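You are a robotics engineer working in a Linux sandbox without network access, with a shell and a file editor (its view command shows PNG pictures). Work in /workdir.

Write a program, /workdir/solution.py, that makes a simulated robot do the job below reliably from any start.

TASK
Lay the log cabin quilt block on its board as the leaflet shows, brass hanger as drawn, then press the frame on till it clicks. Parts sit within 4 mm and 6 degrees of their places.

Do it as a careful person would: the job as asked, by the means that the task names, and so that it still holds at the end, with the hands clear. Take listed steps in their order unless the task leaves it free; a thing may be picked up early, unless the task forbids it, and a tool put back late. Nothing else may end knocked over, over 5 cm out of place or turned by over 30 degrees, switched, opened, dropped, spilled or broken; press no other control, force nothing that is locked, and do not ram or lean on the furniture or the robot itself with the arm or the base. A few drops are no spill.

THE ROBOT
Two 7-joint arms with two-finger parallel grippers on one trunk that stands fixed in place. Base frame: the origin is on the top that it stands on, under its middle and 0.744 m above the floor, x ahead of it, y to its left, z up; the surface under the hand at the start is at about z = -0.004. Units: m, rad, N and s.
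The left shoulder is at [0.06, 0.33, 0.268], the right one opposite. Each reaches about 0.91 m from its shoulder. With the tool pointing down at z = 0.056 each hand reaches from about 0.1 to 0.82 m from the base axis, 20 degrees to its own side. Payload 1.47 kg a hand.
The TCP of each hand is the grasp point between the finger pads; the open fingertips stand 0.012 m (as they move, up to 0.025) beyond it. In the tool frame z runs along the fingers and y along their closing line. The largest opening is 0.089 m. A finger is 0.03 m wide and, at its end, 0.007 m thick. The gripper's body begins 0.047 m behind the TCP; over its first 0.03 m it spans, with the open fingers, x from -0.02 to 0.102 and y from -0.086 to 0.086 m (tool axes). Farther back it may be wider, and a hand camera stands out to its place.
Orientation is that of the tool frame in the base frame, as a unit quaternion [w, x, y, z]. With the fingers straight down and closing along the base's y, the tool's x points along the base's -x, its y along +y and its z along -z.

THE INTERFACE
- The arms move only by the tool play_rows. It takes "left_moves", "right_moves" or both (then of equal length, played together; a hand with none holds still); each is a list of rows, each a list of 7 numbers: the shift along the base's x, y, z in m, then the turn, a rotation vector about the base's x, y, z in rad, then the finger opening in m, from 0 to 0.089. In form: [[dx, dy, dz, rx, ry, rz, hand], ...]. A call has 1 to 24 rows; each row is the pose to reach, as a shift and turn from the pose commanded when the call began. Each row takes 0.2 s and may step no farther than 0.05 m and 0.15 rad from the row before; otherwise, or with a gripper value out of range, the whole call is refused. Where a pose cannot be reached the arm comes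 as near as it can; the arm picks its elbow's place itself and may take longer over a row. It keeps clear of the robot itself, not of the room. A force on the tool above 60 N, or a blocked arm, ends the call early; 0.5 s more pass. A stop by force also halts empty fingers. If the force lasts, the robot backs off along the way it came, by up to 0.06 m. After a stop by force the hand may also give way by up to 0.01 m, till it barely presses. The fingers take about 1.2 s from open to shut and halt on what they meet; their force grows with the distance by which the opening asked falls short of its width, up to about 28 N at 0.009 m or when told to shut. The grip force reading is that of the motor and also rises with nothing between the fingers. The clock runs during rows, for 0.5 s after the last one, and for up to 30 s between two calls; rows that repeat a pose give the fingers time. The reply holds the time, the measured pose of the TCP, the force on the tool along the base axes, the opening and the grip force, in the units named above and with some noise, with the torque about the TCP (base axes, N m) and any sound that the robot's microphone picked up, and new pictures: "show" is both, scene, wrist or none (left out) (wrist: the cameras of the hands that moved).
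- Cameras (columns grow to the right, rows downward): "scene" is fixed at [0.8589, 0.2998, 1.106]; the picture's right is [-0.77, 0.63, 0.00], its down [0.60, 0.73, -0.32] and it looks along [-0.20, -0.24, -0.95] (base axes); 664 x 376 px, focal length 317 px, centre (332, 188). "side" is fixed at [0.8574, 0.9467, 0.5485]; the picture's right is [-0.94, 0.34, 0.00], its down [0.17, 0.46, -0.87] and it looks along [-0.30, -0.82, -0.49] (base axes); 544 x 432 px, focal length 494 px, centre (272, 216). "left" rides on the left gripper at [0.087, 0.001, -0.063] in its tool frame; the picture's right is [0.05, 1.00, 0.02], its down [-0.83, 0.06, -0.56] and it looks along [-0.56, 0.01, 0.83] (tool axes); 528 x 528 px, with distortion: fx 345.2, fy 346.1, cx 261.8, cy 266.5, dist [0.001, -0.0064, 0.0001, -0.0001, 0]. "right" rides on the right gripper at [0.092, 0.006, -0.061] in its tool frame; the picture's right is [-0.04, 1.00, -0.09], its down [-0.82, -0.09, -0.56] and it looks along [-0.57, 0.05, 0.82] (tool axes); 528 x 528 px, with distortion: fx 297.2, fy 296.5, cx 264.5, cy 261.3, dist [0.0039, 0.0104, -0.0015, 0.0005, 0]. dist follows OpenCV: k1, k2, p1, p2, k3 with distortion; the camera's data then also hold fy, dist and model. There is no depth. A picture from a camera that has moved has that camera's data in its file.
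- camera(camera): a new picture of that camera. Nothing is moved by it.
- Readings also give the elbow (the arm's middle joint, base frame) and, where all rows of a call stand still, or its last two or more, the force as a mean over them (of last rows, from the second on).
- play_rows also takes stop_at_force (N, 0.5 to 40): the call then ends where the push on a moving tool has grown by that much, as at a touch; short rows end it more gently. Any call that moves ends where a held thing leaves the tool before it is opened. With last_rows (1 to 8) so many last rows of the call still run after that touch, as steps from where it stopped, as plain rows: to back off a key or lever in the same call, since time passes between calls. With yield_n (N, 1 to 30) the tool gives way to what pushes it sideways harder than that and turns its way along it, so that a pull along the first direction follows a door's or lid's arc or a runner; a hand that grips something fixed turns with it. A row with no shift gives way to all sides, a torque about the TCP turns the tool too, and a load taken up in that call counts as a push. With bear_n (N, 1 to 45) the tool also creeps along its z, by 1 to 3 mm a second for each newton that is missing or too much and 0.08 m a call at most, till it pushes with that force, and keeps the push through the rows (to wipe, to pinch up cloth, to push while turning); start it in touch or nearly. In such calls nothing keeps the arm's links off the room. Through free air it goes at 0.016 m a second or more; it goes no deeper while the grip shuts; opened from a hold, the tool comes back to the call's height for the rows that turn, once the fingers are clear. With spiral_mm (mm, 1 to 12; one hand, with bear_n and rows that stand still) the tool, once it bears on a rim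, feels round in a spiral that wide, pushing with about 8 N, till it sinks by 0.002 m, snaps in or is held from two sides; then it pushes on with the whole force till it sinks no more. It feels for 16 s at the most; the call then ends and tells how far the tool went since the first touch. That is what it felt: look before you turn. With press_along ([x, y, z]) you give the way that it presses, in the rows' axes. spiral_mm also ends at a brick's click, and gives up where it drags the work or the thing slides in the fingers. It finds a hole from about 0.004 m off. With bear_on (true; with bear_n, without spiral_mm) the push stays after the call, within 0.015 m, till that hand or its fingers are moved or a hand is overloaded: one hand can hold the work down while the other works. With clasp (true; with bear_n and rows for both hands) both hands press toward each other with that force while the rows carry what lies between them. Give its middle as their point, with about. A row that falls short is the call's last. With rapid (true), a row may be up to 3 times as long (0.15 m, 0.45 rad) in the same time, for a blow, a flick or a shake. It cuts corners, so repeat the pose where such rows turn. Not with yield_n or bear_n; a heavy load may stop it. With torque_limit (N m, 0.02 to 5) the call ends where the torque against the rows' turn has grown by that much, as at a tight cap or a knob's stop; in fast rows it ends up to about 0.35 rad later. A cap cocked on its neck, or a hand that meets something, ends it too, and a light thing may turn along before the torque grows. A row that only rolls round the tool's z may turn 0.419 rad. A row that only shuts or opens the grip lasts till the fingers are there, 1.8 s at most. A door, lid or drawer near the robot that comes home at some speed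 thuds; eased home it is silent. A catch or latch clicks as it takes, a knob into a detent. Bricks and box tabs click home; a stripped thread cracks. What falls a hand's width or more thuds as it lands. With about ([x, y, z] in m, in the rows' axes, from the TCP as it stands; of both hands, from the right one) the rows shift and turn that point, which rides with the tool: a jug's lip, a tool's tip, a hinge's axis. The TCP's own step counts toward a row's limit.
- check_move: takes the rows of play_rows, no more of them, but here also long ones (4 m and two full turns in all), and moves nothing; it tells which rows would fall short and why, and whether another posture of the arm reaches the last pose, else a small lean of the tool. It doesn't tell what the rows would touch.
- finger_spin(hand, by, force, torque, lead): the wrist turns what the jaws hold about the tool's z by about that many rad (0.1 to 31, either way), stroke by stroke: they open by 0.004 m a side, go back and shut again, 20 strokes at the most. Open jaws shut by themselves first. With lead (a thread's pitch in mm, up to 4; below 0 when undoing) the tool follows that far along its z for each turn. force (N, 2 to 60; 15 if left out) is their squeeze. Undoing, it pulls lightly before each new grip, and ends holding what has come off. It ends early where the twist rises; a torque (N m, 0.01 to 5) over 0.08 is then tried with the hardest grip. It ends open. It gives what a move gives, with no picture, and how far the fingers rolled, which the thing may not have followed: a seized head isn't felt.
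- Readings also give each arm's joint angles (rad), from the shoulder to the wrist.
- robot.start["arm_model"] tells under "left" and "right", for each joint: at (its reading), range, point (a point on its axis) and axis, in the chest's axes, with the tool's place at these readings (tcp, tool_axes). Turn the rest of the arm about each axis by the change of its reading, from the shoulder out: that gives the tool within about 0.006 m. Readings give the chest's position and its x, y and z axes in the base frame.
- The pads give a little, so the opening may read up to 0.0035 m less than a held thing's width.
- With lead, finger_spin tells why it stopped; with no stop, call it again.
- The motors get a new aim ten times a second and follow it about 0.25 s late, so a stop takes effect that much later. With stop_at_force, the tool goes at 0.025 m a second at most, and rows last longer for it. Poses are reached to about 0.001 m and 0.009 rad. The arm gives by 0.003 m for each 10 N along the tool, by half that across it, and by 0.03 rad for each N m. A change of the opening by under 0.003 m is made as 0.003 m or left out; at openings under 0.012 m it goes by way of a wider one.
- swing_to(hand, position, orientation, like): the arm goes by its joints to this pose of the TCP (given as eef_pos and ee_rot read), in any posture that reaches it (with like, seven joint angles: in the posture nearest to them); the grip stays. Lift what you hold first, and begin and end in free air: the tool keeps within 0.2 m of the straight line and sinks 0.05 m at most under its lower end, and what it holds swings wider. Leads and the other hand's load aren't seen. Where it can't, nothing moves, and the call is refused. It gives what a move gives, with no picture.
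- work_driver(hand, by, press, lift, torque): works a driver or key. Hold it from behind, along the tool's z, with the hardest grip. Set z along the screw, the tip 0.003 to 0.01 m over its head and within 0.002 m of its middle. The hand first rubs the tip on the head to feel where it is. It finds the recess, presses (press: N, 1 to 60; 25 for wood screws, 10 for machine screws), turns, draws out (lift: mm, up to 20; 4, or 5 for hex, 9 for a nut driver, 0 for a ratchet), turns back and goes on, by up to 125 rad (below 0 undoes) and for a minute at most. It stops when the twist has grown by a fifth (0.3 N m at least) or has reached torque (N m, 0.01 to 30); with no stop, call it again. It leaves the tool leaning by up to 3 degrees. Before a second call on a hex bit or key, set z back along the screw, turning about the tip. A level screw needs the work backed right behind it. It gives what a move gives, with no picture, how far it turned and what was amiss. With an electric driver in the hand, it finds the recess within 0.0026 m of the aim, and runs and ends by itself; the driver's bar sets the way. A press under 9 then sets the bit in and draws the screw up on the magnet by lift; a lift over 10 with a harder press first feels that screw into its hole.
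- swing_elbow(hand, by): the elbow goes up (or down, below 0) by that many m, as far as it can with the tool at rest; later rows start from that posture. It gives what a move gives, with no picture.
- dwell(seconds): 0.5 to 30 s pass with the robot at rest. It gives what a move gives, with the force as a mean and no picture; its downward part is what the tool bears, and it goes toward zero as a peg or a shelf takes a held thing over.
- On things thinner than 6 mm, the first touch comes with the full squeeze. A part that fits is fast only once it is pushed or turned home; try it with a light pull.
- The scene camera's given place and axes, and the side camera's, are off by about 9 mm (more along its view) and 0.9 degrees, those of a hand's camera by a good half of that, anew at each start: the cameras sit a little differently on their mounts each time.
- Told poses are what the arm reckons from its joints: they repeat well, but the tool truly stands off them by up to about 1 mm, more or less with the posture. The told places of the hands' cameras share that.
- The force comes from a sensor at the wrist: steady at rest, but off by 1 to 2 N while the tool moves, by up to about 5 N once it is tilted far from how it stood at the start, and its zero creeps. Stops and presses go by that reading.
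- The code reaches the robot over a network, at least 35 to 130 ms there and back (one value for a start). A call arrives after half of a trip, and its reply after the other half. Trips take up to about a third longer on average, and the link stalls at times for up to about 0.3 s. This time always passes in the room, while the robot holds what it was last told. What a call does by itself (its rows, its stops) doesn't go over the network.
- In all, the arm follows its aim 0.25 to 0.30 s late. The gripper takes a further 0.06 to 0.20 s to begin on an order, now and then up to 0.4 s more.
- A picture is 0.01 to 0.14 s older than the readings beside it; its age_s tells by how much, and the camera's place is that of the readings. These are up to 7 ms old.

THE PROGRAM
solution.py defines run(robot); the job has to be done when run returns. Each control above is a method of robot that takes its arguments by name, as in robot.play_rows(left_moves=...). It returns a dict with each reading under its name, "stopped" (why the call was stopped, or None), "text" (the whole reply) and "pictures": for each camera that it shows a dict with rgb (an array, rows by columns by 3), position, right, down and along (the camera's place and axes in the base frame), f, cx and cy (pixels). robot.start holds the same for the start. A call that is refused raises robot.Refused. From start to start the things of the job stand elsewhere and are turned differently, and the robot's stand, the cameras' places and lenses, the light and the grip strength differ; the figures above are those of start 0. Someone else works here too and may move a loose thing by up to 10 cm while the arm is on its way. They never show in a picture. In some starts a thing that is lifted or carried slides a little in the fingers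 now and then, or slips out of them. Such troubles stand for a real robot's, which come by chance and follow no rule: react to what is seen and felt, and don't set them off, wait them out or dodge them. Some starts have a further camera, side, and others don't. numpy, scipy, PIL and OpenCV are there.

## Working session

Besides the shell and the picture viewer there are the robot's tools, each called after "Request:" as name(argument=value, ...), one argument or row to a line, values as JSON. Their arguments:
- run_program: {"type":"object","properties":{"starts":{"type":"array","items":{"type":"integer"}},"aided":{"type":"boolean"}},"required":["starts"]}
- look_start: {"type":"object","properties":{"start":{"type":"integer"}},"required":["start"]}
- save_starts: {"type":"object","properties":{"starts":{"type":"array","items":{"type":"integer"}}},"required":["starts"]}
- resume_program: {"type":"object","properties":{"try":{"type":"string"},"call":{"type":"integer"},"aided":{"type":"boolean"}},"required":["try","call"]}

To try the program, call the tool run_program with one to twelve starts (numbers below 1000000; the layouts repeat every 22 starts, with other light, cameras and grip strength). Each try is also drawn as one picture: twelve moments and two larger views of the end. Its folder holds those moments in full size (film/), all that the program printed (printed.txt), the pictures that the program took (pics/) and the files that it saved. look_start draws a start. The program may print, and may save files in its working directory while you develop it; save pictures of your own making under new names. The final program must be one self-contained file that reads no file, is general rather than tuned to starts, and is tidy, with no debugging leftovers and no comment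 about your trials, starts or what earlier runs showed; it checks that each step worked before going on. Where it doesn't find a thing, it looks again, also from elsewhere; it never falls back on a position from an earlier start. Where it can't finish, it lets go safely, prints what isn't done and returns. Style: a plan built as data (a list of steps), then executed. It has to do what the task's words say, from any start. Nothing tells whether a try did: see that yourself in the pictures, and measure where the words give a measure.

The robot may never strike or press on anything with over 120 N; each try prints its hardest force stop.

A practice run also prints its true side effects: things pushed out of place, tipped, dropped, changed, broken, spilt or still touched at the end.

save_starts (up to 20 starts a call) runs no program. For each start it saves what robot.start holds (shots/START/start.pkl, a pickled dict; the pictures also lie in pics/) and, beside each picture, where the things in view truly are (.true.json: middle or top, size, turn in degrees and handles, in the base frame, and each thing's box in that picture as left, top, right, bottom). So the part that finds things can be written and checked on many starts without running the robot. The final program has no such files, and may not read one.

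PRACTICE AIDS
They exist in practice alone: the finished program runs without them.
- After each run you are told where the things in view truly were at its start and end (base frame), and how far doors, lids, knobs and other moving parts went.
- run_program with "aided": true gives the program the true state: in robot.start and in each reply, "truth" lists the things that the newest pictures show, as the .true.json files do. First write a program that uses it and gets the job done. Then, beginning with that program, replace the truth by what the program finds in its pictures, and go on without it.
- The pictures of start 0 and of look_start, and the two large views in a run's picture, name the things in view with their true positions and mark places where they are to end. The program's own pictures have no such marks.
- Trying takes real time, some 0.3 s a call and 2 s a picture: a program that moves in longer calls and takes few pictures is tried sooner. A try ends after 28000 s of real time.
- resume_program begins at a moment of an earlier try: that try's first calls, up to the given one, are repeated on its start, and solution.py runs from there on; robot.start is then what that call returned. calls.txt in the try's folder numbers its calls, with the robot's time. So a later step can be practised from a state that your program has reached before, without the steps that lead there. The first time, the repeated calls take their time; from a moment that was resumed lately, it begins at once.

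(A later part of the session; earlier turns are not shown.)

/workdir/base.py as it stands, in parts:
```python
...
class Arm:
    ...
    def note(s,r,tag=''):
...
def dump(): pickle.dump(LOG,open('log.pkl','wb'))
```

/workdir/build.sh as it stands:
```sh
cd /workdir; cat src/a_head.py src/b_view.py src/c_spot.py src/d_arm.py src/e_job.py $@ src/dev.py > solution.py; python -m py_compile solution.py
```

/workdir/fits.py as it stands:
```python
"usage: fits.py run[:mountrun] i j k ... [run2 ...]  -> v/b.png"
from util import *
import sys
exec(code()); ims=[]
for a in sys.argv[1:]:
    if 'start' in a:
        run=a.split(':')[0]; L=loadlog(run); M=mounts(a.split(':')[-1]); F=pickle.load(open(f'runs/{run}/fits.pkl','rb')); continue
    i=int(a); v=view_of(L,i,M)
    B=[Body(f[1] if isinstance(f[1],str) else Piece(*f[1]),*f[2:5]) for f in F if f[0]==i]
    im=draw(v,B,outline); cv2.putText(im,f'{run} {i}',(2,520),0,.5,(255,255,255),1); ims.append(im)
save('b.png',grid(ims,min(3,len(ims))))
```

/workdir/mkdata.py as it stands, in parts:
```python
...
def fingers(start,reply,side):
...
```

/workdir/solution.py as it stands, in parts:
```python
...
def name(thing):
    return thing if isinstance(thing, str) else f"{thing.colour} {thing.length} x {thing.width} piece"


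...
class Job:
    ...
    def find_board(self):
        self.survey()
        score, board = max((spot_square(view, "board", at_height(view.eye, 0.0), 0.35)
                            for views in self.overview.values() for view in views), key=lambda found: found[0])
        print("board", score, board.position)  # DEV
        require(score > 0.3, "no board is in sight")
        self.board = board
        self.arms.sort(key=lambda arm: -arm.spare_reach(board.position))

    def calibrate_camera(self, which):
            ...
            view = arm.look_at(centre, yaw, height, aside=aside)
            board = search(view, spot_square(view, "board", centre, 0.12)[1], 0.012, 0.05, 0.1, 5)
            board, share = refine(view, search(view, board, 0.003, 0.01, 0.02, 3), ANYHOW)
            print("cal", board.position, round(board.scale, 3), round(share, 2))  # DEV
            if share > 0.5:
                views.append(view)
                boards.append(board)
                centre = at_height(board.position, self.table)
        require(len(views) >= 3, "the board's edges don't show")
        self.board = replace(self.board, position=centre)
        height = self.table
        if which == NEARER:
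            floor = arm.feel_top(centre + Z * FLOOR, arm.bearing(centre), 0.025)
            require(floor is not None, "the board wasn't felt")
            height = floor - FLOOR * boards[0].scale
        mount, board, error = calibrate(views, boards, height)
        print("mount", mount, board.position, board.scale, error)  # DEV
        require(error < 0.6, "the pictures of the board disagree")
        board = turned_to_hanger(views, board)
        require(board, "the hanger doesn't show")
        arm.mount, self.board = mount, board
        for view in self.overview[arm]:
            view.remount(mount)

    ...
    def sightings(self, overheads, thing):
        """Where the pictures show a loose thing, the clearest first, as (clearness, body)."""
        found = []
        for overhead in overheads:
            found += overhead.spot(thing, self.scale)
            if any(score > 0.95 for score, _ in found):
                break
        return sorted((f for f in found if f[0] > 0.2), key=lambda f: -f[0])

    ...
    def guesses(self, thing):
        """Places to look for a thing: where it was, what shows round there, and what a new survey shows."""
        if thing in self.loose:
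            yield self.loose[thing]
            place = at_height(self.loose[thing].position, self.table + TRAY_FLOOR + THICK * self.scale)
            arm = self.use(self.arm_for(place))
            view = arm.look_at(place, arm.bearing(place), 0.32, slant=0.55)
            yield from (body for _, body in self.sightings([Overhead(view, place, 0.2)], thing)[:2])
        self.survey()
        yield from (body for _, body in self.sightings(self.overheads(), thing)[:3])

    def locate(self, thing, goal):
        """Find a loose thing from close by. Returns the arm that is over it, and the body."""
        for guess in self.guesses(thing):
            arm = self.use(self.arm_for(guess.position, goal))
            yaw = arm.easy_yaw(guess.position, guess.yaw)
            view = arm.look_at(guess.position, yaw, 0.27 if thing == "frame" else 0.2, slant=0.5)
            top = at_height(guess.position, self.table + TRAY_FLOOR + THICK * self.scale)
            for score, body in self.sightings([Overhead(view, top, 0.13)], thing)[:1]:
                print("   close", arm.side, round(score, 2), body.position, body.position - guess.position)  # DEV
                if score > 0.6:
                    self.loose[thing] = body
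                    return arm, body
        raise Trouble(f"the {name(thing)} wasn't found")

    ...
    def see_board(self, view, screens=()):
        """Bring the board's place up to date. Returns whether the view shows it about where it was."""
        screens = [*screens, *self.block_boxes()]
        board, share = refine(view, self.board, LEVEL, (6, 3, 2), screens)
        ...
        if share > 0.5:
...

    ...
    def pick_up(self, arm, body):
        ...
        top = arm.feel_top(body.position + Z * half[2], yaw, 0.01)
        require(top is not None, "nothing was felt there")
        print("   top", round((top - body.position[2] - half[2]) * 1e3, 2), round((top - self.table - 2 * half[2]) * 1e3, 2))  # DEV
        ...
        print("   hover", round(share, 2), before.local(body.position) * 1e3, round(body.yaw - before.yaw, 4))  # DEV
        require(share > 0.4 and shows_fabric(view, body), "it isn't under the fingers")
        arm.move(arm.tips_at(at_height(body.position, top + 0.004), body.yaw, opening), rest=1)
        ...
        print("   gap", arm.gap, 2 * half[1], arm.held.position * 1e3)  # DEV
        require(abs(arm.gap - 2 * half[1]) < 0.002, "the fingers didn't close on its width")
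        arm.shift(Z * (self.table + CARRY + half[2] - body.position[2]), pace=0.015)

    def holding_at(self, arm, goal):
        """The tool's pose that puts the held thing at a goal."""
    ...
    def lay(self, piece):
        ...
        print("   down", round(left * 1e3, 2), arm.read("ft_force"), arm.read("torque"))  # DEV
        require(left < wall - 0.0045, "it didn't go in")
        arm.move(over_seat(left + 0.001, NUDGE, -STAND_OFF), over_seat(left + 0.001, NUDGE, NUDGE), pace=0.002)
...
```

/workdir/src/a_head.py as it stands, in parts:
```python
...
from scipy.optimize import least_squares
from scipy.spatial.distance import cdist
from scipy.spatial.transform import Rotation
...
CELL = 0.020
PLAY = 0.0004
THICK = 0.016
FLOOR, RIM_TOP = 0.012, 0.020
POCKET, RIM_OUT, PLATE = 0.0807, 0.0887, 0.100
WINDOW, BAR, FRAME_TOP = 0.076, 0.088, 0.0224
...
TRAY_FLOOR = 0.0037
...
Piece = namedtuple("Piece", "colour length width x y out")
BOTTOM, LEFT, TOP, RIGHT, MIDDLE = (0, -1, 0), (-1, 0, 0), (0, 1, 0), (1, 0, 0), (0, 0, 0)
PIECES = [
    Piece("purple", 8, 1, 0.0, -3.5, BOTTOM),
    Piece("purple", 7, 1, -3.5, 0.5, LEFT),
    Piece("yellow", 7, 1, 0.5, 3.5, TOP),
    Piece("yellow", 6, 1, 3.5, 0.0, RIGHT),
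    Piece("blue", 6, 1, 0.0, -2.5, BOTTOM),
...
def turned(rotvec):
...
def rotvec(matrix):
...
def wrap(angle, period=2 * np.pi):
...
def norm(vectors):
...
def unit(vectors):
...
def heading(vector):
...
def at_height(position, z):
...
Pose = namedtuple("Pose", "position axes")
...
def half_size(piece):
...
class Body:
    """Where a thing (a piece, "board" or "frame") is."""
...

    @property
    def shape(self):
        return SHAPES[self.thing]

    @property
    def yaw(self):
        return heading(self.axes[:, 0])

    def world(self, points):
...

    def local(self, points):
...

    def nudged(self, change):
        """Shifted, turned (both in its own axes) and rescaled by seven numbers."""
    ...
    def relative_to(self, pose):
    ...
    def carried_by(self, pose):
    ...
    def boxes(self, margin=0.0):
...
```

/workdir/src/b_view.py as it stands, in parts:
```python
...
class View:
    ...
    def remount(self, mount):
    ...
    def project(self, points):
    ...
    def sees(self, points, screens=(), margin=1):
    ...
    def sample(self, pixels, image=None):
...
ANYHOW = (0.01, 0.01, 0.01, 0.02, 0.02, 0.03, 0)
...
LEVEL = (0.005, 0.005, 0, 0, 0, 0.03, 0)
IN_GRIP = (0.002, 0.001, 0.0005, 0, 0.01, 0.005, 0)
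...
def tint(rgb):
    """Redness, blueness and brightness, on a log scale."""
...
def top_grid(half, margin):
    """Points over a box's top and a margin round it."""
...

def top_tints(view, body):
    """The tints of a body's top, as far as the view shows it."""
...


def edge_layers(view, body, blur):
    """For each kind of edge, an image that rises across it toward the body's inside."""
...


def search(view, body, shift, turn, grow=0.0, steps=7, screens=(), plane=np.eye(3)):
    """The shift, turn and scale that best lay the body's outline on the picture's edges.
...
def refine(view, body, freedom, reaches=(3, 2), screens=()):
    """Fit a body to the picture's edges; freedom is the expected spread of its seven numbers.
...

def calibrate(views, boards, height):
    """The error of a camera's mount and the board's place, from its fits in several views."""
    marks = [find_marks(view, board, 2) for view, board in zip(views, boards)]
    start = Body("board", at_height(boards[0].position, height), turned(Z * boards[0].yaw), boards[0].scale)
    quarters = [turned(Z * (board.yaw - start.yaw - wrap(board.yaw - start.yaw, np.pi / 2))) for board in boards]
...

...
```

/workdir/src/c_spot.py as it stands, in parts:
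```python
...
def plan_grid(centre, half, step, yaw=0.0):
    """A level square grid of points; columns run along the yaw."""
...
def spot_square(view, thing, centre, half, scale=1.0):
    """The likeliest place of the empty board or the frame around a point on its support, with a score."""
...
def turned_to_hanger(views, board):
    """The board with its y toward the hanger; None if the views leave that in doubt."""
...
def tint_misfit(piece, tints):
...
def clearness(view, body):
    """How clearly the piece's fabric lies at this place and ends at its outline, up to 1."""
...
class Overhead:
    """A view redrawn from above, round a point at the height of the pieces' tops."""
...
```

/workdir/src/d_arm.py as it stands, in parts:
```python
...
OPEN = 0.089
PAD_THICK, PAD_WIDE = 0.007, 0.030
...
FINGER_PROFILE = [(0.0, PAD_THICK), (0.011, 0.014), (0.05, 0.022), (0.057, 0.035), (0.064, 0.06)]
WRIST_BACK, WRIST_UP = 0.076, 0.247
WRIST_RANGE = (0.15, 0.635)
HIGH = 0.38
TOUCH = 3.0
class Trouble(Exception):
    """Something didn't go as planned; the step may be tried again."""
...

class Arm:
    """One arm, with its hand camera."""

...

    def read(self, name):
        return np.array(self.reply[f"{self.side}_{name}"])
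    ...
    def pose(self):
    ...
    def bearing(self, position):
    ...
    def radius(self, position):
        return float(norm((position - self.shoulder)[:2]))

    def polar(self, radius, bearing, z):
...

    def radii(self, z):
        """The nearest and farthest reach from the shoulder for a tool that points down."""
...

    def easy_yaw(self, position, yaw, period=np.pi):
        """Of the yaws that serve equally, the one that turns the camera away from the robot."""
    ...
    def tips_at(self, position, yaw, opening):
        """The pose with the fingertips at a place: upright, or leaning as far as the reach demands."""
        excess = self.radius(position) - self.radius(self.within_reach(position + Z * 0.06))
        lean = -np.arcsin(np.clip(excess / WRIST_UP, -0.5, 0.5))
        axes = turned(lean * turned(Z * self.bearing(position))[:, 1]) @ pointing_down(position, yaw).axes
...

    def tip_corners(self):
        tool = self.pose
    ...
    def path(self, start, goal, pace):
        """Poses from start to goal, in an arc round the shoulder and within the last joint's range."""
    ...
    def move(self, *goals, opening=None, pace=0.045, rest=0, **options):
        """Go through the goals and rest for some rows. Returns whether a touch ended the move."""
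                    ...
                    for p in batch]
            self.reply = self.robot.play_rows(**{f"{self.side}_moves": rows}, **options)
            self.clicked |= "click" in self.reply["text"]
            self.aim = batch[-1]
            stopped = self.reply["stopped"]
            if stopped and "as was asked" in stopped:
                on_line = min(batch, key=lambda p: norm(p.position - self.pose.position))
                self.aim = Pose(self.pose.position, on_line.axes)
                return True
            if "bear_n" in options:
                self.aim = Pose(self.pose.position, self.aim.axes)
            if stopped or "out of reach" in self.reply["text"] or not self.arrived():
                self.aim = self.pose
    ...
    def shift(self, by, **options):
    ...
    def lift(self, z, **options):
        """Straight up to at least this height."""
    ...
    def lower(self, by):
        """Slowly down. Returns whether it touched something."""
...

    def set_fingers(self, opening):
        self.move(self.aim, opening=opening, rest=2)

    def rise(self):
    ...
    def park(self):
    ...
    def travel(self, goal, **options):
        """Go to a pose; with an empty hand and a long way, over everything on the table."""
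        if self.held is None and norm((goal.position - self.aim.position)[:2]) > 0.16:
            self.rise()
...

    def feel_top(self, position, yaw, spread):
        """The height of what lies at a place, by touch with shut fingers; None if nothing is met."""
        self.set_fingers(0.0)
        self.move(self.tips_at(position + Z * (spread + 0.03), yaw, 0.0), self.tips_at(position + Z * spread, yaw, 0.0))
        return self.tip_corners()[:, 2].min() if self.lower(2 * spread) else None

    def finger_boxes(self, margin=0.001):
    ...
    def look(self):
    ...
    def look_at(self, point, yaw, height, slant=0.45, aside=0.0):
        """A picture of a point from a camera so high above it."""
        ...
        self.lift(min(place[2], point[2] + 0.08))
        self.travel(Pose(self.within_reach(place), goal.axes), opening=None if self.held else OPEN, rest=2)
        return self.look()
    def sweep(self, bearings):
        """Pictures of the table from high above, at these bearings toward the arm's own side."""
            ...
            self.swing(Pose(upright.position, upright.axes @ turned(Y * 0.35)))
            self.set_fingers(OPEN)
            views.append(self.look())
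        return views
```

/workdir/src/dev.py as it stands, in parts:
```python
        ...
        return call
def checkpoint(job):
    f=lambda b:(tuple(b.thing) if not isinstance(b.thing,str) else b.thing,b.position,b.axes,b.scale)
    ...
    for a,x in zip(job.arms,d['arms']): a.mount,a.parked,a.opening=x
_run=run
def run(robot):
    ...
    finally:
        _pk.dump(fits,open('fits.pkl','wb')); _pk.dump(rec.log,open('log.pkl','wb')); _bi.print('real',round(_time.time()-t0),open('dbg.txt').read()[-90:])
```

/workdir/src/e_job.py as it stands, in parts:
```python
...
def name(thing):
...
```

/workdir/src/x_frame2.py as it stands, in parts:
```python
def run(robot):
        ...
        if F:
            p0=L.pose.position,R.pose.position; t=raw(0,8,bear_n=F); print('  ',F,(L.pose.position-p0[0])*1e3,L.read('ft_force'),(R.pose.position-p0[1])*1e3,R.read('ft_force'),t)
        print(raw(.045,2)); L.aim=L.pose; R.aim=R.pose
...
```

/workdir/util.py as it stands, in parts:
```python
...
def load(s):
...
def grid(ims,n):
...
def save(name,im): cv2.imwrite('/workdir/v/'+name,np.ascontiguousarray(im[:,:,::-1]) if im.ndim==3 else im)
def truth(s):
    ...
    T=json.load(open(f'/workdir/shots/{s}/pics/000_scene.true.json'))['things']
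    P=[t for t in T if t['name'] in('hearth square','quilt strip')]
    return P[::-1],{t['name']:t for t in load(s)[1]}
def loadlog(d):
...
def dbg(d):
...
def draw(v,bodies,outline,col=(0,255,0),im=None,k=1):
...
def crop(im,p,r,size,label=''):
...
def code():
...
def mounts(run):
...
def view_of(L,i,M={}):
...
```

View /workdir/v/a.png

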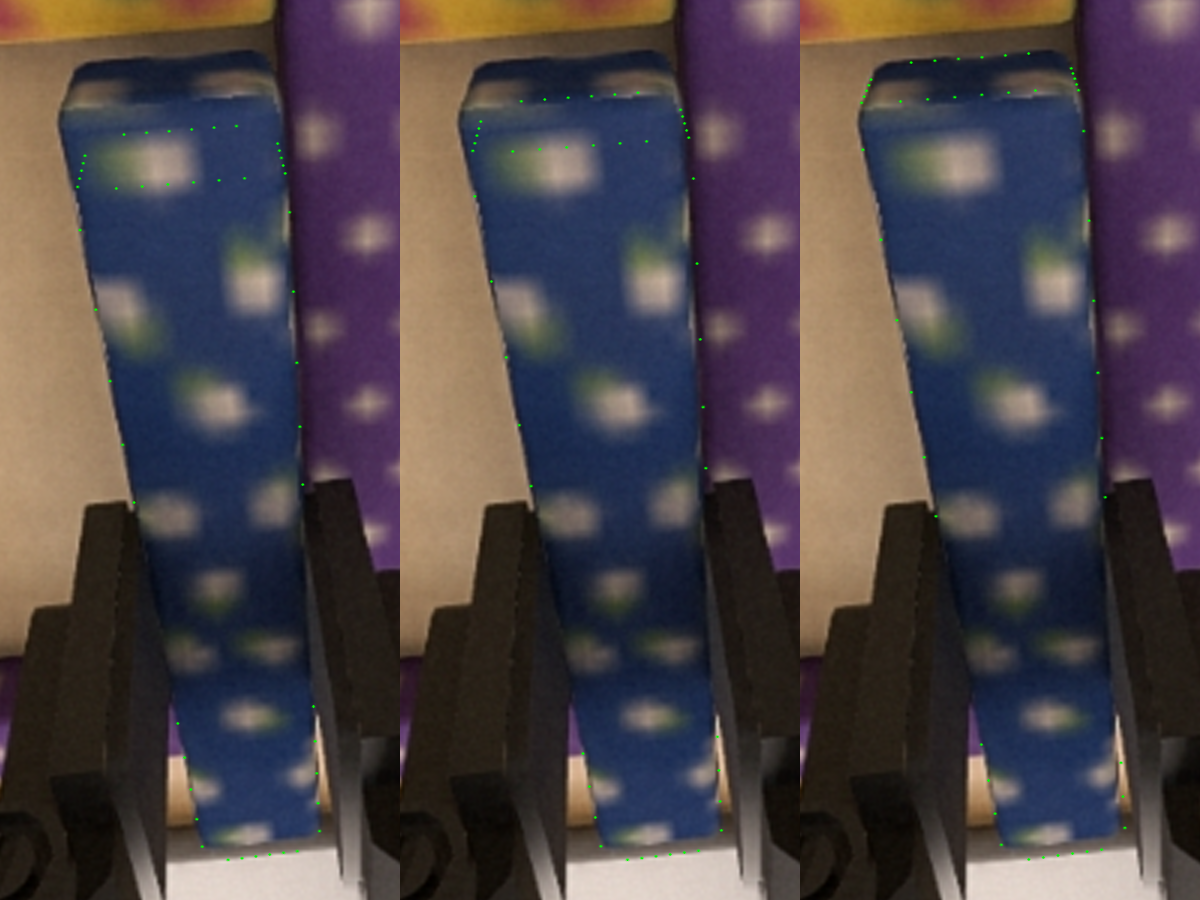

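```bash
cd /workdir && cat > t_hov.py <<'E'
from util import *
import sys,time
exec(code())
rng=np.random.default_rng(0); rows=[]; bad=[]
for run in sys.argv[1:]:
    L=loadlog(run); M=mounts(run); D=dbg(run); s=float([t for i,t in D if t.startswith('mount')][-1].split(']')[-1].split()[0]); piece=None
    for i,t in D:
        if t.startswith('LAY'): piece=next(p for p in PIECES if name(p)==t[4:])
        k=t.split()[0]
        if k in('hover','held') and L[i][0]=='camera':
            v=view_of(L,i,M); T=v.arm.pose
            tr=min([x for x in L[i][2]['truth'] if x['name'] in('quilt strip','hearth square')],key=lambda x:norm(np.array(x['centre'])-T.position-T.axes[:,2]*.03))
            yaw=heading(T.axes[:,0]); ax=turned(Z*yaw) if k=='hover' else T.axes@np.diag([1.,-1,-1])
            true=Body(piece,np.array(tr['centre']),ax,s)
            if k=='held': true=replace(true,position=true.position+T.axes[:,2]*(.0253-(true.position-T.position)@T.axes[:,2]))
            out=[]
            for dx in(-.005,0,.005):
                b0=true.nudged(np.r_[dx,rng.normal()*.0007,0,0,0,0,0])
                b=search(v,b0,.008,.02 if k=='hover' else 0,steps=8,plane=ax); b,q=refine(v,b,LEVEL if k=='hover' else IN_GRIP)
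                out.append([*true.local(b.position)[:2]*1e3,q])
            out=np.array(out); c=clearness(v,b)
            wrong=[refine(v,search(v,true.nudged(np.r_[dx,0,0,0,0,0,0]),.008,0,steps=8,plane=ax),LEVEL) for dx in(-.02,.02)]
            w=[(round(q,2),round(clearness(v,x),2)) for x,q in wrong]
            rows.append([k=='hover',*out[1],c,np.ptp(out[:,0]),max(x[0] for x in w),max(x[1] for x in w)])
            if abs(out[:,:2]).max()>1.8 or out[:,2].min()<.45: print(run,i,k,name(piece),out.round(1).tolist(),round(c,2),w); bad.append(cv2.resize(draw(v,[b],outline,k=2)[200:1056,200:856],None,fx=.5,fy=.5,interpolation=cv2.INTER_AREA))
rows=np.array(rows)
for h in(1,0): print(np.percentile(rows[rows[:,0]==h,1:],[0,5,50,95,100],axis=0).round(2))
if bad: save('a.png',grid(bad[:15],5))
E
python t_hov.py 010_start0 010_start4 010_start7
```

```text
010_start0 65 hover purple 8 x 1 piece [[-0.4, -0.5, 0.4], [-0.4, -0.5, 0.4], [-0.4, -0.5, 0.4]] 0.78 [(0.12, -0.58), (0.01, -0.67)]
010_start4 159 held yellow 6 x 1 piece [[0.3, 0.4, 0.3], [-1.0, 0.4, 0.6], [0.4, 0.4, 0.9]] 0.24 [(0.06, -0.55), (0.28, -0.23)]
010_start4 408 held teal 3 x 1 piece [[3.6, -0.0, 0.7], [3.5, -0.0, 0.7], [3.6, -0.0, 0.7]] 0.09 [(0.23, -1.3), (0.56, -0.28)]
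010_start4 436 held cream 3 x 1 piece [[-4.4, -8.2, 0.4], [-4.4, -6.9, 0.5], [6.1, -0.5, 0.6]] -0.15 [(0.23, -1.31), (0.29, -1.17)]
010_start4 464 held cream 2 x 1 piece [[-0.6, -0.4, 0.9], [-0.4, 2.8, 0.4], [-0.6, 1.0, 0.8]] -0.31 [(0.58, 0.0), (0.45, -1.0)]
010_start4 492 held red 2 x 2 piece [[-2.2, -0.2, 1.0], [-2.2, -0.2, 1.0], [-2.2, -1.2, 0.9]] 0.68 [(0.61, -0.27), (0.54, 0.06)]
010_start4 494 held red 2 x 2 piece [[-2.5, 0.9, 1.0], [-1.5, -0.1, 0.9], [-1.5, -0.1, 0.9]] 0.69 [(0.72, 0.0), (0.63, 0.02)]
010_start7 63 hover purple 8 x 1 piece [[2.4, 5.1, 0.6], [2.4, 5.1, 0.6], [2.4, 5.1, 0.6]] 0.99 [(0.28, -0.09), (0.67, -0.17)]
010_start7 74 hover purple 8 x 1 piece [[2.5, 5.1, 0.8], [2.5, 5.1, 0.8], [2.5, 5.1, 0.8]] 0.99 [(0.12, -0.26), (0.67, -0.2)]
010_start7 83 hover purple 8 x 1 piece [[2.6, 5.1, 0.5], [2.6, 5.1, 0.5], [2.6, 5.1, 0.5]] 0.98 [(0.5, -0.15), (0.42, -0.23)]
[[-1.77 -1.02  0.39  0.44  0.    0.01 -0.58]
 [-1.18 -0.54  0.51  0.65  0.    0.12 -0.42]
 [-0.17 -0.04  0.78  0.9   0.    0.45 -0.09]
 [ 2.52  5.08  1.    0.99  0.01  0.66  0.3 ]
 [ 2.6   5.1   1.    1.    0.07  0.67  0.36]]
[[-4.37 -6.93  0.43 -0.31  0.    0.17 -1.17]
 [-1.68 -0.96  0.59 -0.17  0.    0.27 -1.04]
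 [-0.36 -0.25  0.85  0.49  0.01  0.5  -0.18]
 [ 0.37  0.45  1.    0.96  1.24  0.79  0.09]
 [ 3.55  2.8   1.    0.99 10.52  0.83  0.36]]
```

View /workdir/v/a.png

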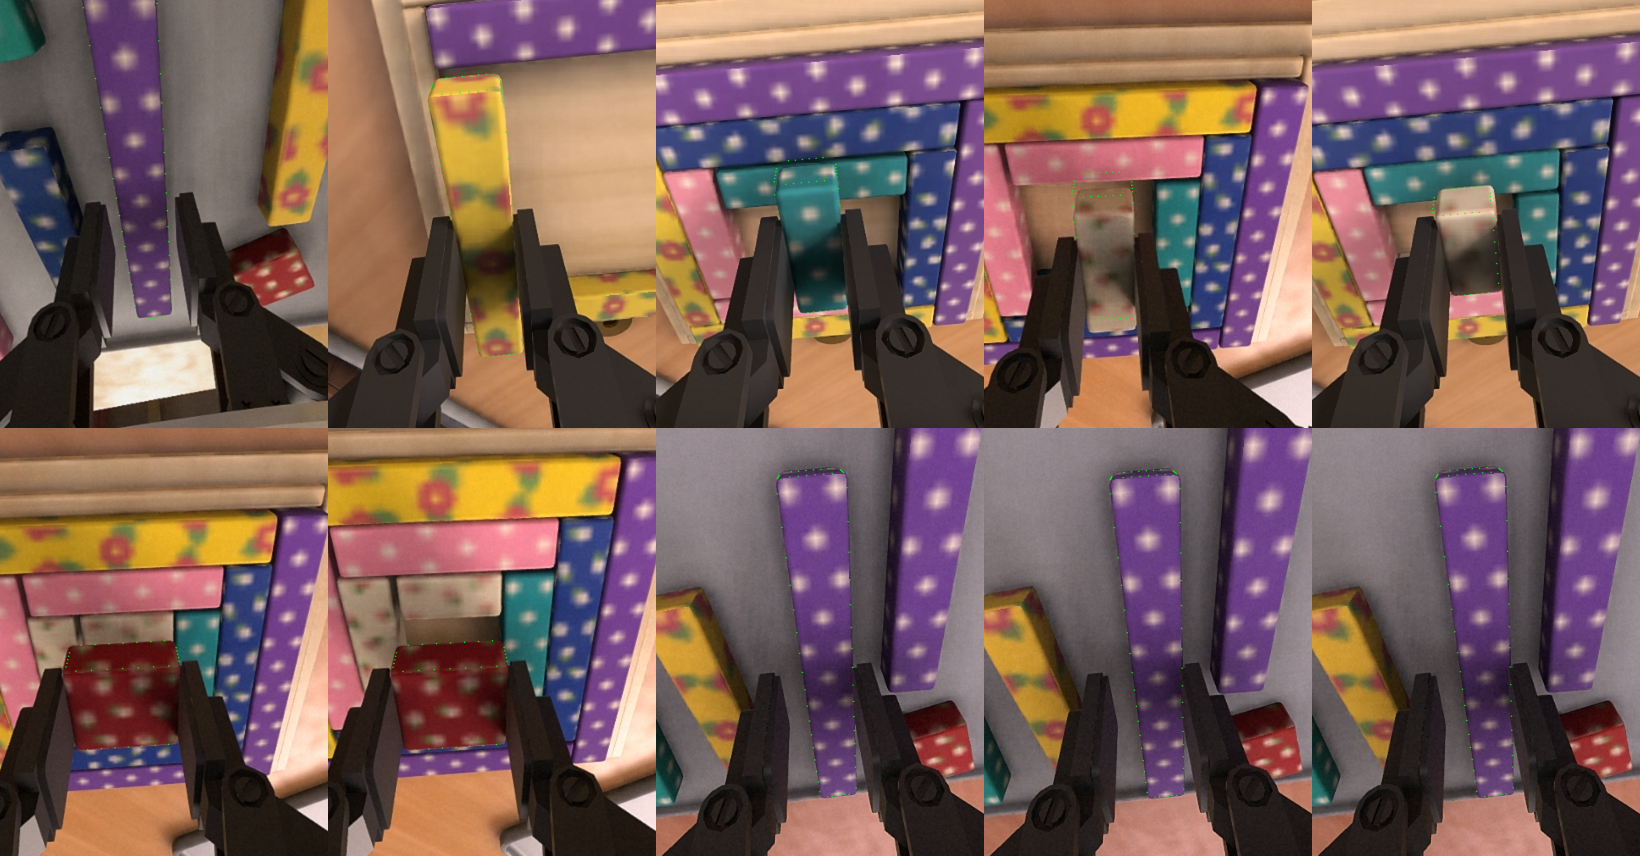

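```bash
cd /workdir && cat > t1.py <<'E'
import pickle,numpy as np
np.set_printoptions(precision=2,suppress=True,linewidth=200)
for hyp in('measured','line'):
  res=[]
  for run in('010_start4','010_start0'):
    L=pickle.load(open(f'runs/{run}/log.pkl','rb')); aim={}; dirty={}
    for n,kw,r in L:
        if n=='swing_to': aim[kw['hand']]=np.array(kw['position']); dirty[kw['hand']]=0
        if n=='play_rows':
            s='left' if 'left_moves' in kw else 'right'
            if s not in aim: continue
            P=aim[s]+np.r_[np.zeros((1,3)),np.array(kw[s+'_moves'])[:,:3]]; m=np.array(r[s+'_eef_pos'])
            if r['stopped']:
                dirty[s]+=1
                if hyp=='measured': aim[s]=m
                else:
                    Q=np.concatenate([np.linspace(a,b,50) for a,b in zip(P,P[1:])]); aim[s]=Q[np.linalg.norm(Q-m,axis=1).argmin()]
            else:
                aim[s]=P[-1]; res.append([dirty[s],*(m-aim[s])*1e3])
  res=np.array(res)
  for k in(0,1,2): print(hyp,k,(res[:,0]==k).sum(),res[res[:,0]==k,1:].mean(0),res[res[:,0]==k,1:].std(0))
L=pickle.load(open(f'runs/014_start4/log.pkl','rb')); print({k:v for k,v in L[12][2].items() if not k.startswith(('left','right','chest','text','truth'))})
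E
python t1.py; cat t_sq.py | head -30; python t_sq.py runs/010_start4 runs/010_start0 runs/008_start30 runs/008_start19 2>&1 | tail -30
```

```text
measured 0 130 [0.08 0.02 0.  ] [0.35 0.31 0.28]
measured 1 193 [-0.34 -0.01 -0.17] [0.41 0.36 0.35]
measured 2 90 [-0.35 -0.12 -0.04] [0.41 0.5  0.45]
line 0 130 [0.08 0.02 0.  ] [0.35 0.31 0.28]
line 1 193 [-0.03  0.03 -0.16] [0.35 0.29 0.36]
line 2 90 [-0.06 -0.05 -0.04] [0.4  0.34 0.46]
{'stopped': None, 'time': 878.6, 'heard': 'snap', 'pictures': {}}
from util import *
import sys,time
exec(code())
for run in sys.argv[1:]:
    run=run.split('/')[-1]; L=loadlog(run); M=mounts(run); D=dbg(run); t0=time.time()
    m=[t for i,t in D if t.startswith('mount')][-1]; sc=float(m.split(']')[2].split()[0]); bp=np.array(m.split('[')[2].split(']')[0].split(),float)
    V=[view_of(L,i,M) for i in [k for k in range(40) if L[k][0]=='camera'][:6]]; F=truth(int(run.split('start')[1])%22)[1]['block frame']['centre']; o=[]
    for th,p in(('board',bp),('frame',F)):
        f=[spot_square(v,th,at_height(v.eye,0),.35,sc if th=='frame' else 1) for v in V]
        o+=[th,sorted([round(s,2) for s,b in f if norm((b.position-p)[:2])<.012])[::-1],round(max([s for s,b in f if norm((b.position-p)[:2])>=.012]),2)]
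    print(run,*o,round(time.time()-t0))
010_start4 board [1.06, 0.96, 0.82] 0.21 frame [0.89, 0.81] 0.58 4
010_start0 board [1.13, 1.12] 0.71 frame [0.89] 0.58 4
Traceback (most recent call last):
  File "/workdir/t_sq.py", line 6, in <module>
    m=[t for i,t in D if t.startswith('mount')][-1]; sc=float(m.split(']')[2].split()[0]); bp=np.array(m.split('[')[2].split(']')[0].split(),float)
      ~~~~~~~~~~~~~~~~~~~~~~~~~~~~~~~~~~~~~~~~~^^^^
IndexError: list index out of range
```

```bash
cd /workdir && cat > t2.py <<'E'
from util import *
exec(code())
for s in(5,20,27):
    for t in truth(s)[0]:
        if t.get('tilt'): print(s,t)
run='008_start5'; L=loadlog(run); M=mounts(run); t=[t for t in truth(5)[0] if t['tilt']][0]; c=np.array(t['centre']); ims=[]
for i,(n,kw,r) in enumerate(L):
    if n=='camera':
        v=view_of(L,i,M)
        if v.sees(c,margin=30) and norm(v.eye-c)<.27: ims.append((norm(v.eye-c),crop(v.picture['rgb'],v.project(c),int(24/norm(v.eye-c)),400,str(i))))
ims.sort(key=lambda x:x[0]); save('a.png',grid([x[1] for x in ims[:4]],4))
E
python t2.py
```

```text
5 {'name': 'quilt strip', 'centre': [0.388, -0.239, 0.014], 'size': [0.096, 0.019, 0.015], 'yaw': 100.0, 'tilt': 19, 'foot_top_z': [0.001, 0.028], 'box': [215, 162, 245, 185]}
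20 {'name': 'quilt strip', 'centre': [0.637, -0.389, 0.016], 'size': [0.095, 0.019, 0.015], 'yaw': 58.0, 'tilt': 14, 'foot_top_z': [0.003, 0.029], 'box': [138, 186, 179, 215]}
27 {'name': 'quilt strip', 'centre': [0.388, -0.239, 0.014], 'size': [0.096, 0.019, 0.015], 'yaw': 100.0, 'tilt': 19, 'foot_top_z': [0.001, 0.028], 'box': [226, 148, 254, 174]}Traceback (most recent call last):
  File "/workdir/t2.py", line 9, in <module>
    v=view_of(L,i,M)
  File "<string>", line 1103, in view_of
  File "<string>", line 600, in __init__
KeyError: 'scene'
```

View /workdir/v/a.png

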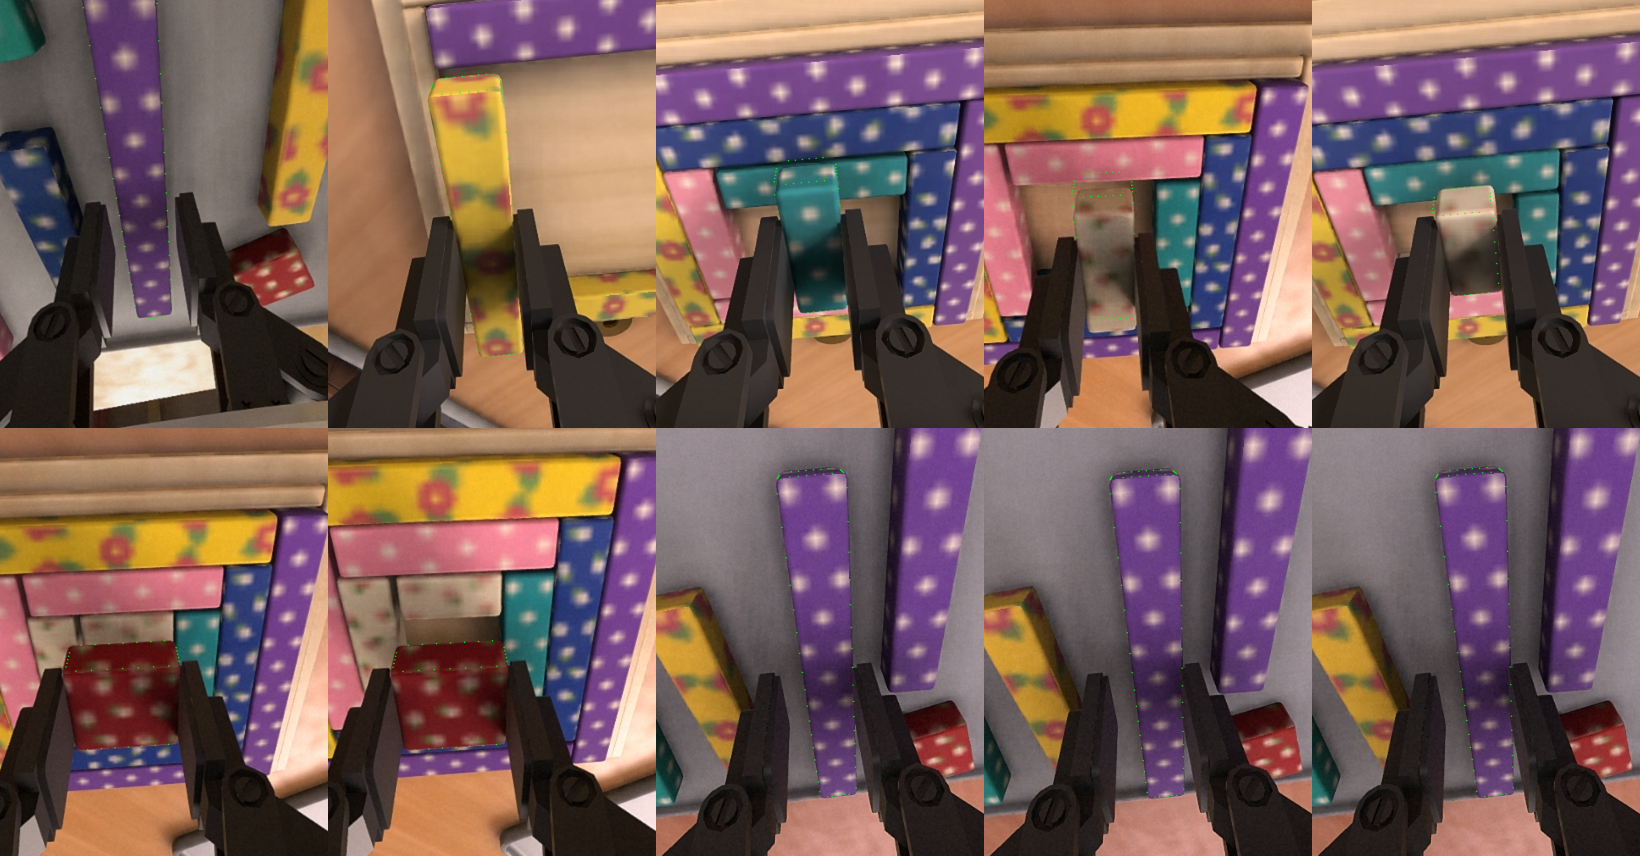

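```bash
cd /workdir && sed -i "s/if n=='camera':/if n=='camera' and kw['camera'] in('left','right'):/" t2.py && python t2.py >/dev/null; wc -l src/*.py; cat t_close.py
```

```text
  190 src/a_head.py
  203 src/b_view.py
  174 src/c_spot.py
  244 src/d_arm.py
   42 src/dev.py
  281 src/e_job.py
   29 src/x_collect.py
   32 src/x_frame.py
   17 src/x_frame2.py
   12 src/x_reach.py
 1224 total
from util import *
import sys,time
exec(code())
R=[];C=[]
for run in sys.argv[1:]:
    run=run.split('/')[-1]; L=loadlog(run); M=mounts(run); D=dbg(run)
    m=[t for i,t in D if t.startswith('mount')][-1]; sc=float(m.split(']')[2].split()[0]); z=float(m.split(']')[1].split()[-1])
    for i,t in D:
        if not t.strip().startswith('close') or L[i][1]['camera'] not in M: continue
        v=view_of(L,i,M); T=[t for t in L[i][2]['truth'] if t['name'] in('hearth square','quilt strip')]; P0=truth(int(run.split('start')[1])%22)[0]
        for p,t0 in zip(PIECES,P0):
            t=[t for t in T if norm(np.subtract(t['centre'],t0['centre'])[:2])<.004]
            if not t: continue
            c=np.array(t[0]['centre']); tb=Body(p,c,turned(Z*np.radians(t[0]['yaw'])),sc)
            if norm((c-v.eye)[:2])/(v.eye-c)[2]>.75 or not v.sees(tb.world(np.array([[1,0,1],[-1,0,1]])*half_size(p)),margin=15).all(): continue
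            f=sorted(Overhead(v,at_height(c,z+TRAY_FLOOR+THICK*sc),.13).spot(p,sc),key=lambda f:-f[0]); s,b=f[0] if f else (-9,tb); e=tb.local(b.position)*1e3
            bad=max([s for s,b in f if norm(b.position-c)>.02],default=0); R.append((PIECES.index(p),s,bad,*e))
            if s<.8 or abs(e[:2]).max()>2 or bad>.6: C.append(crop(draw(v,[b],outline,k=2),v.project(b.position)*2,200,260,f"{run} {i} {s:.2f} {bad:.1f} {e.round(1)}"))
R=np.array(R); np.set_printoptions(precision=2)
for k in FABRICS:
    g=R[[PIECES[int(i)].colour==k for i in R[:,0]]]
    if len(g): print(k,len(g),'clear',np.percentile(g[:,1],[0,10,50]),'bad',g[:,2].max().round(2),'rms',np.sqrt((g[:,3:]**2).mean(0)),'max',abs(g[:,3:]).max(0))
if C: save('a.png',grid(C[:18],6))
print(len(C))
```

View /workdir/v/a.png

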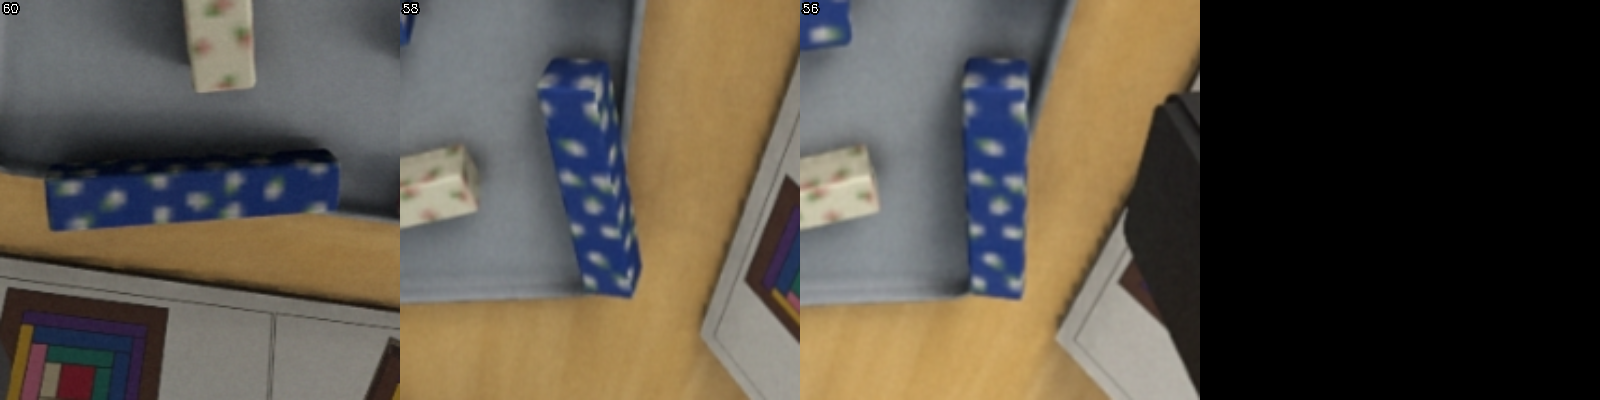

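```bash
cd /workdir && cp src/e_job.py src/old_e_job.txt && python - <<'E'
import re
p='src/d_arm.py'; s=open(p).read()
def rep(a,b):
    global s
    assert s.count(a)==1,a
    s=s.replace(a,b)
rep('''WRIST_BACK, WRIST_UP = 0.076, 0.247
WRIST_RANGE = (0.15, 0.635)
''','''# With the tool pointing down: the wrist's place from the TCP, and its longest way from the shoulder.
WRIST_BACK, WRIST_UP, WRIST_REACH = 0.076, 0.247, 0.645
NEAREST = 0.155
''')
rep('''class Arm:
''','''def nearest_on(path, position):
    between = [Pose(a.position + t * (b.position - a.position), turned(t * rotvec(b.axes @ a.axes.T)) @ a.axes)
               for a, b in zip(path, path[1:]) for t in np.linspace(0, 1, 21)]
    return min(between, key=lambda pose: norm(pose.position - position))


class Arm:
''')
rep('''        return float(norm((position - self.shoulder)[:2]))''','''        return norm((position - self.shoulder)[..., :2])''')
a=s.index('    def radii(self, z):'); b=s.index('    def easy_yaw')
s=s[:a]+'''    def farthest(self, z):
        return WRIST_BACK + np.sqrt(WRIST_REACH ** 2 - (z + WRIST_UP - self.shoulder[2]) ** 2)

    def spare_reach(self, position):
        """How far a place on the table lies within the reach of the upright tool."""
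        return np.minimum(self.radius(position) - NEAREST, self.farthest(0.08) - self.radius(position))

    def within_reach(self, position):
        radius = np.clip(self.radius(position), NEAREST + 0.08, self.farthest(position[2]) - 0.025)
        return self.polar(radius, self.bearing(position), position[2])

'''+s[b:]
rep('''        excess = self.radius(position) - self.radius(self.within_reach(position + Z * 0.06))
''','''        excess = self.radius(position) - np.clip(self.radius(position), NEAREST + 0.025, self.farthest(0.08) - 0.02)
''')
rep('''            self.reply = self.robot.play_rows(**{f"{self.side}_moves": rows}, **options)
            self.clicked |= "click" in self.reply["text"]
            self.aim = batch[-1]
            stopped = self.reply["stopped"]
            if stopped and "as was asked" in stopped:
                on_line = min(batch, key=lambda p: norm(p.position - self.pose.position))
                self.aim = Pose(self.pose.position, on_line.axes)
                return True
            if "bear_n" in options:
                self.aim = Pose(self.pose.position, self.aim.axes)
''','''            self.note(self.robot.play_rows(**{f"{self.side}_moves": rows}, **options))
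            stopped = self.reply["stopped"]
            if stopped and "as was asked" in stopped:
                self.aim = nearest_on([self.aim, *batch], self.pose.position)
                return True
            self.aim = batch[-1]
''')
rep('''    def read(self, name):''','''    def note(self, reply):
        self.reply = reply
        self.clicked |= any(sound in str(reply.get("heard")) for sound in ("click", "snap"))

    def read(self, name):''')
rep('''    def set_fingers(self, opening):''','''    def back_off(self):
        """Up and out of touch, from wherever a press or a stop has left the tool."""
        rows = [[0, 0, z, 0, 0, 0, self.opening] for z in (0.015, 0.03, 0.045, 0.045, 0.045)]
        self.note(self.robot.play_rows(**{f"{self.side}_moves": rows}))
        self.aim = self.pose

    def set_fingers(self, opening):''')
rep('''        self.set_fingers(0.0)
        self.move(self.tips_at(position + Z * (spread + 0.03), yaw, 0.0), self.tips_at(position + Z * spread, yaw, 0.0))
        return self.tip_corners()[:, 2].min() if self.lower(2 * spread) else None
''','''        self.hover(position + Z * spread, yaw, opening)
        return self.tip_corners()[:, 2].min() if self.lower(2 * spread) else None

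    def drag(self, by):
        """Press lightly on what the fingertips touch, and slide it along."""
        self.shift(-Z * 0.002, rest=1)
        self.shift(by, pace=0.002)
        self.shift(Z * 0.02)
''')
rep('''    def feel_top(self, position, yaw, spread):
        """The height of what lies at a place, by touch with shut fingers; None if nothing is met."""
''','''    def hover(self, position, yaw, opening):
        """Bring the fingertips to a place from above."""
        goal = self.tips_at(position, yaw, opening)
        if norm((goal.position - self.aim.position)[:2]) > 0.005:
            self.lift(goal.position[2] + 0.03)
            self.travel(Pose(goal.position + Z * 0.03, goal.axes))
            self.set_fingers(opening)
        self.move(goal)
        self.set_fingers(opening)

    def feel_top(self, position, yaw, spread, opening=0.0):
        """The height of what lies at a place, by touch; None if nothing is met."""
''')
rep('''        self.move(self.aim, opening=opening, rest=2)
''','''        if opening != self.opening:
            self.move(self.aim, opening=opening, rest=2)
''')
rep('''            self.set_fingers(OPEN)
            views.append(self.look())''','''            self.move(self.aim, opening=OPEN, rest=2)
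            views.append(self.look())''')
rep('''        self.travel(Pose(self.within_reach(place), goal.axes), opening=None if self.held else OPEN, rest=2)''',
'''        self.travel(Pose(self.within_reach(place), goal.axes), opening=OPEN, rest=2)''')
rep('''        """Go to a pose; with an empty hand and a long way, over everything on the table."""
        if self.held is None and norm(''','''        """Go to a pose with an empty hand; if the way is long, over everything on the table."""
        if norm(''')
rep('''    def tip_corners(self):''','''    def holding_at(self, goal):
        """The tool's pose that puts the held thing at a goal."""
        axes = goal.axes @ self.held.axes.T
        return Pose(goal.position - axes @ self.held.position, axes)

    def tip_corners(self):''')
rep('''    @property
    def yaw(self):''','''    @property
    def load(self):
        """Where the held thing is."""
        return self.held.carried_by(self.pose)

    @property
    def yaw(self):''')
open(p,'w').write(s)

p='src/b_view.py'; s=open(p).read()
rep('''


def calibrate(views''','''

def slip(before, after, body):
    """By how many pixels a held body's print has moved between two views of its hand's camera."""
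    lights = [tint(view.image)[..., 2] for view in (before, after)]
    old, new = (cv2.GaussianBlur(light, (0, 0), 1.2) - cv2.GaussianBlur(light, (0, 0), 3.0) for light in lights)
    shifts = np.array(list(product(range(-4, 5), range(-24, 25))))
    moves = []
    for part in np.array_split(top_pixels(before, body, 0.003), 2):
        pattern, found = before.sample(part, old)[:, 0], after.sample(part + shifts[:, None], new)[..., 0]
        match = unit(found - found.mean(1, keepdims=True)) @ unit(pattern - pattern.mean())
        moves.append(norm(shifts[match >= match.max() - 0.05]).min())
        print("     slip", shifts[match.argmax()], match.max().round(2), match[len(match) // 2].round(2))  # DEV
    return max(moves)


def calibrate(views''')
a=s.index('def top_tints'); b=s.index('def edge_layers')
s=s[:a]+'''def top_pixels(view, body, margin=0.002):
    """Pixels over a body's top, as far as the view shows it."""
    points = body.world(np.concatenate([centre + top_grid(half, -margin) for centre, half in body.shape.boxes]))
    shown = view.sees(points)
    return view.project(points[shown] if shown.sum() > 8 else points)


def top_tints(view, body):
    return tint(view.sample(top_pixels(view, body)))


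'''+s[b:]
open(p,'w').write(s)
E
cat > src/e_job.py <<'E'


# ---------------------------------------------------------------- the job

HOVER = 0.008
CARRY = 0.045
SQUEEZE = 0.007
# A part goes in this far clear of its neighbours, and is then moved this far past touching them.
STAND_OFF, NUDGE = 0.0035, 0.0008
# The reach that an arm must have to spare to pick a thing up, and to work it into its seat.
TO_PICK, TO_SEAT = 0.02, 0.033
TRIES = 8

Grip = namedtuple("Grip", "point width depth")


def name(thing):
    return thing if isinstance(thing, str) else f"{thing.colour} {thing.length} x {thing.width} piece"


def require(condition, complaint):
    if not condition:
        raise Trouble(complaint)


def grip_on(body):
    """Where a body is gripped from above, across its y: a piece at its middle, the frame at a bar's."""
    if body.thing == "frame":
        return Grip(body.world([0, BAR, FRAME_TOP]), (PLATE - WINDOW) * body.scale, 0.009)
    return Grip(body.world(Z * THICK / 2), 2 * half_size(body.thing)[1] * body.scale, 0.0075)


def quarter_turns(body):
    return [replace(body, axes=body.axes @ turned(Z * k * np.pi / 2)) for k in range(4)]


def facing(body, yaw):
    """The body turned by quarters to come nearest to a yaw."""
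    return min(quarter_turns(body), key=lambda turn: abs(wrap(turn.yaw - yaw)))


def tilted(body, pivot, turn, shift):
    """The pose of a body turned about a point and then shifted."""
    spin = turned(turn)
    return Pose(pivot + spin @ (body.position - pivot) + shift, spin @ body.axes)


def shows_fabric(view, body):
    print("     fabric", tint_misfit(body.thing, top_tints(view, body).mean(0)).round(1))  # DEV
    return tint_misfit(body.thing, top_tints(view, body).mean(0)) < 6


class Bench:
    """Finds the things on the table and keeps track of them."""

    def __init__(self, robot):
        self.robot = robot
        self.arms = [Arm(robot, side) for side in ("left", "right")]
        self.arm = self.arms[0]
        self.failures = 0
        self.surveys = 0
        self.overview = {}
        self.board = None
        self.board_lost = False
        self.work_area = None
        self.loose = {}
        self.laid = []

    @property
    def scale(self):
        return self.board.scale

    @property
    def table(self):
        return self.board.position[2]

    def tray_top(self, position):
        """The place at the height of a piece's top in a tray."""
        return at_height(position, self.table + TRAY_FLOOR + THICK * self.scale)

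    def seat(self, thing):
        """Where a thing belongs; a piece lies snug against its outer neighbour."""
        if thing == "frame":
            return replace(self.board, thing=thing, position=self.board.world(Z * FLOOR))
        pitch, out = CELL - PLAY, np.array(thing.out)
        middle = [thing.x * pitch, thing.y * pitch, FLOOR + THICK / 2] + out * (POCKET - 4 * pitch)
        return Body(thing, self.board.world(middle), self.board.axes @ turned(Z * out[0] * np.pi / 2), self.scale)

    def block_boxes(self, margin, but=None):
        return [box for piece in self.laid if piece != but for box in self.seat(piece).boxes(margin)]

    def use(self, arm):
        """Work with this arm from now on, with the other one out of its way."""
        for other in self.arms:
            if other is not arm:
                other.park()
        self.arm, arm.parked = arm, False
        return arm

    def arm_for(self, place, seat=None):
        """The arm that best reaches a place, if possible along with a seat."""
        def merit(arm):
            both = -1 if seat is None else min(arm.spare_reach(place) - TO_PICK, arm.spare_reach(seat) - TO_SEAT)
            return 1 + both if both > 0 else arm.spare_reach(place)

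        return max(self.arms, key=merit)

    def look_around(self, place):
        return self.arm.look_at(place, self.arm.bearing(place), 0.32, slant=0.55)

    def survey(self):
        """Picture the whole table with both hand cameras, from other places each time."""
        bearings = np.array([0.6, -0.1, -0.8]) + 0.3 * np.sin(2 * self.surveys)
        self.surveys += 1
        self.overview = {arm: self.use(arm).sweep(bearings) for arm in self.arms}

    # ---- the board

    def find_board(self):
        self.survey()
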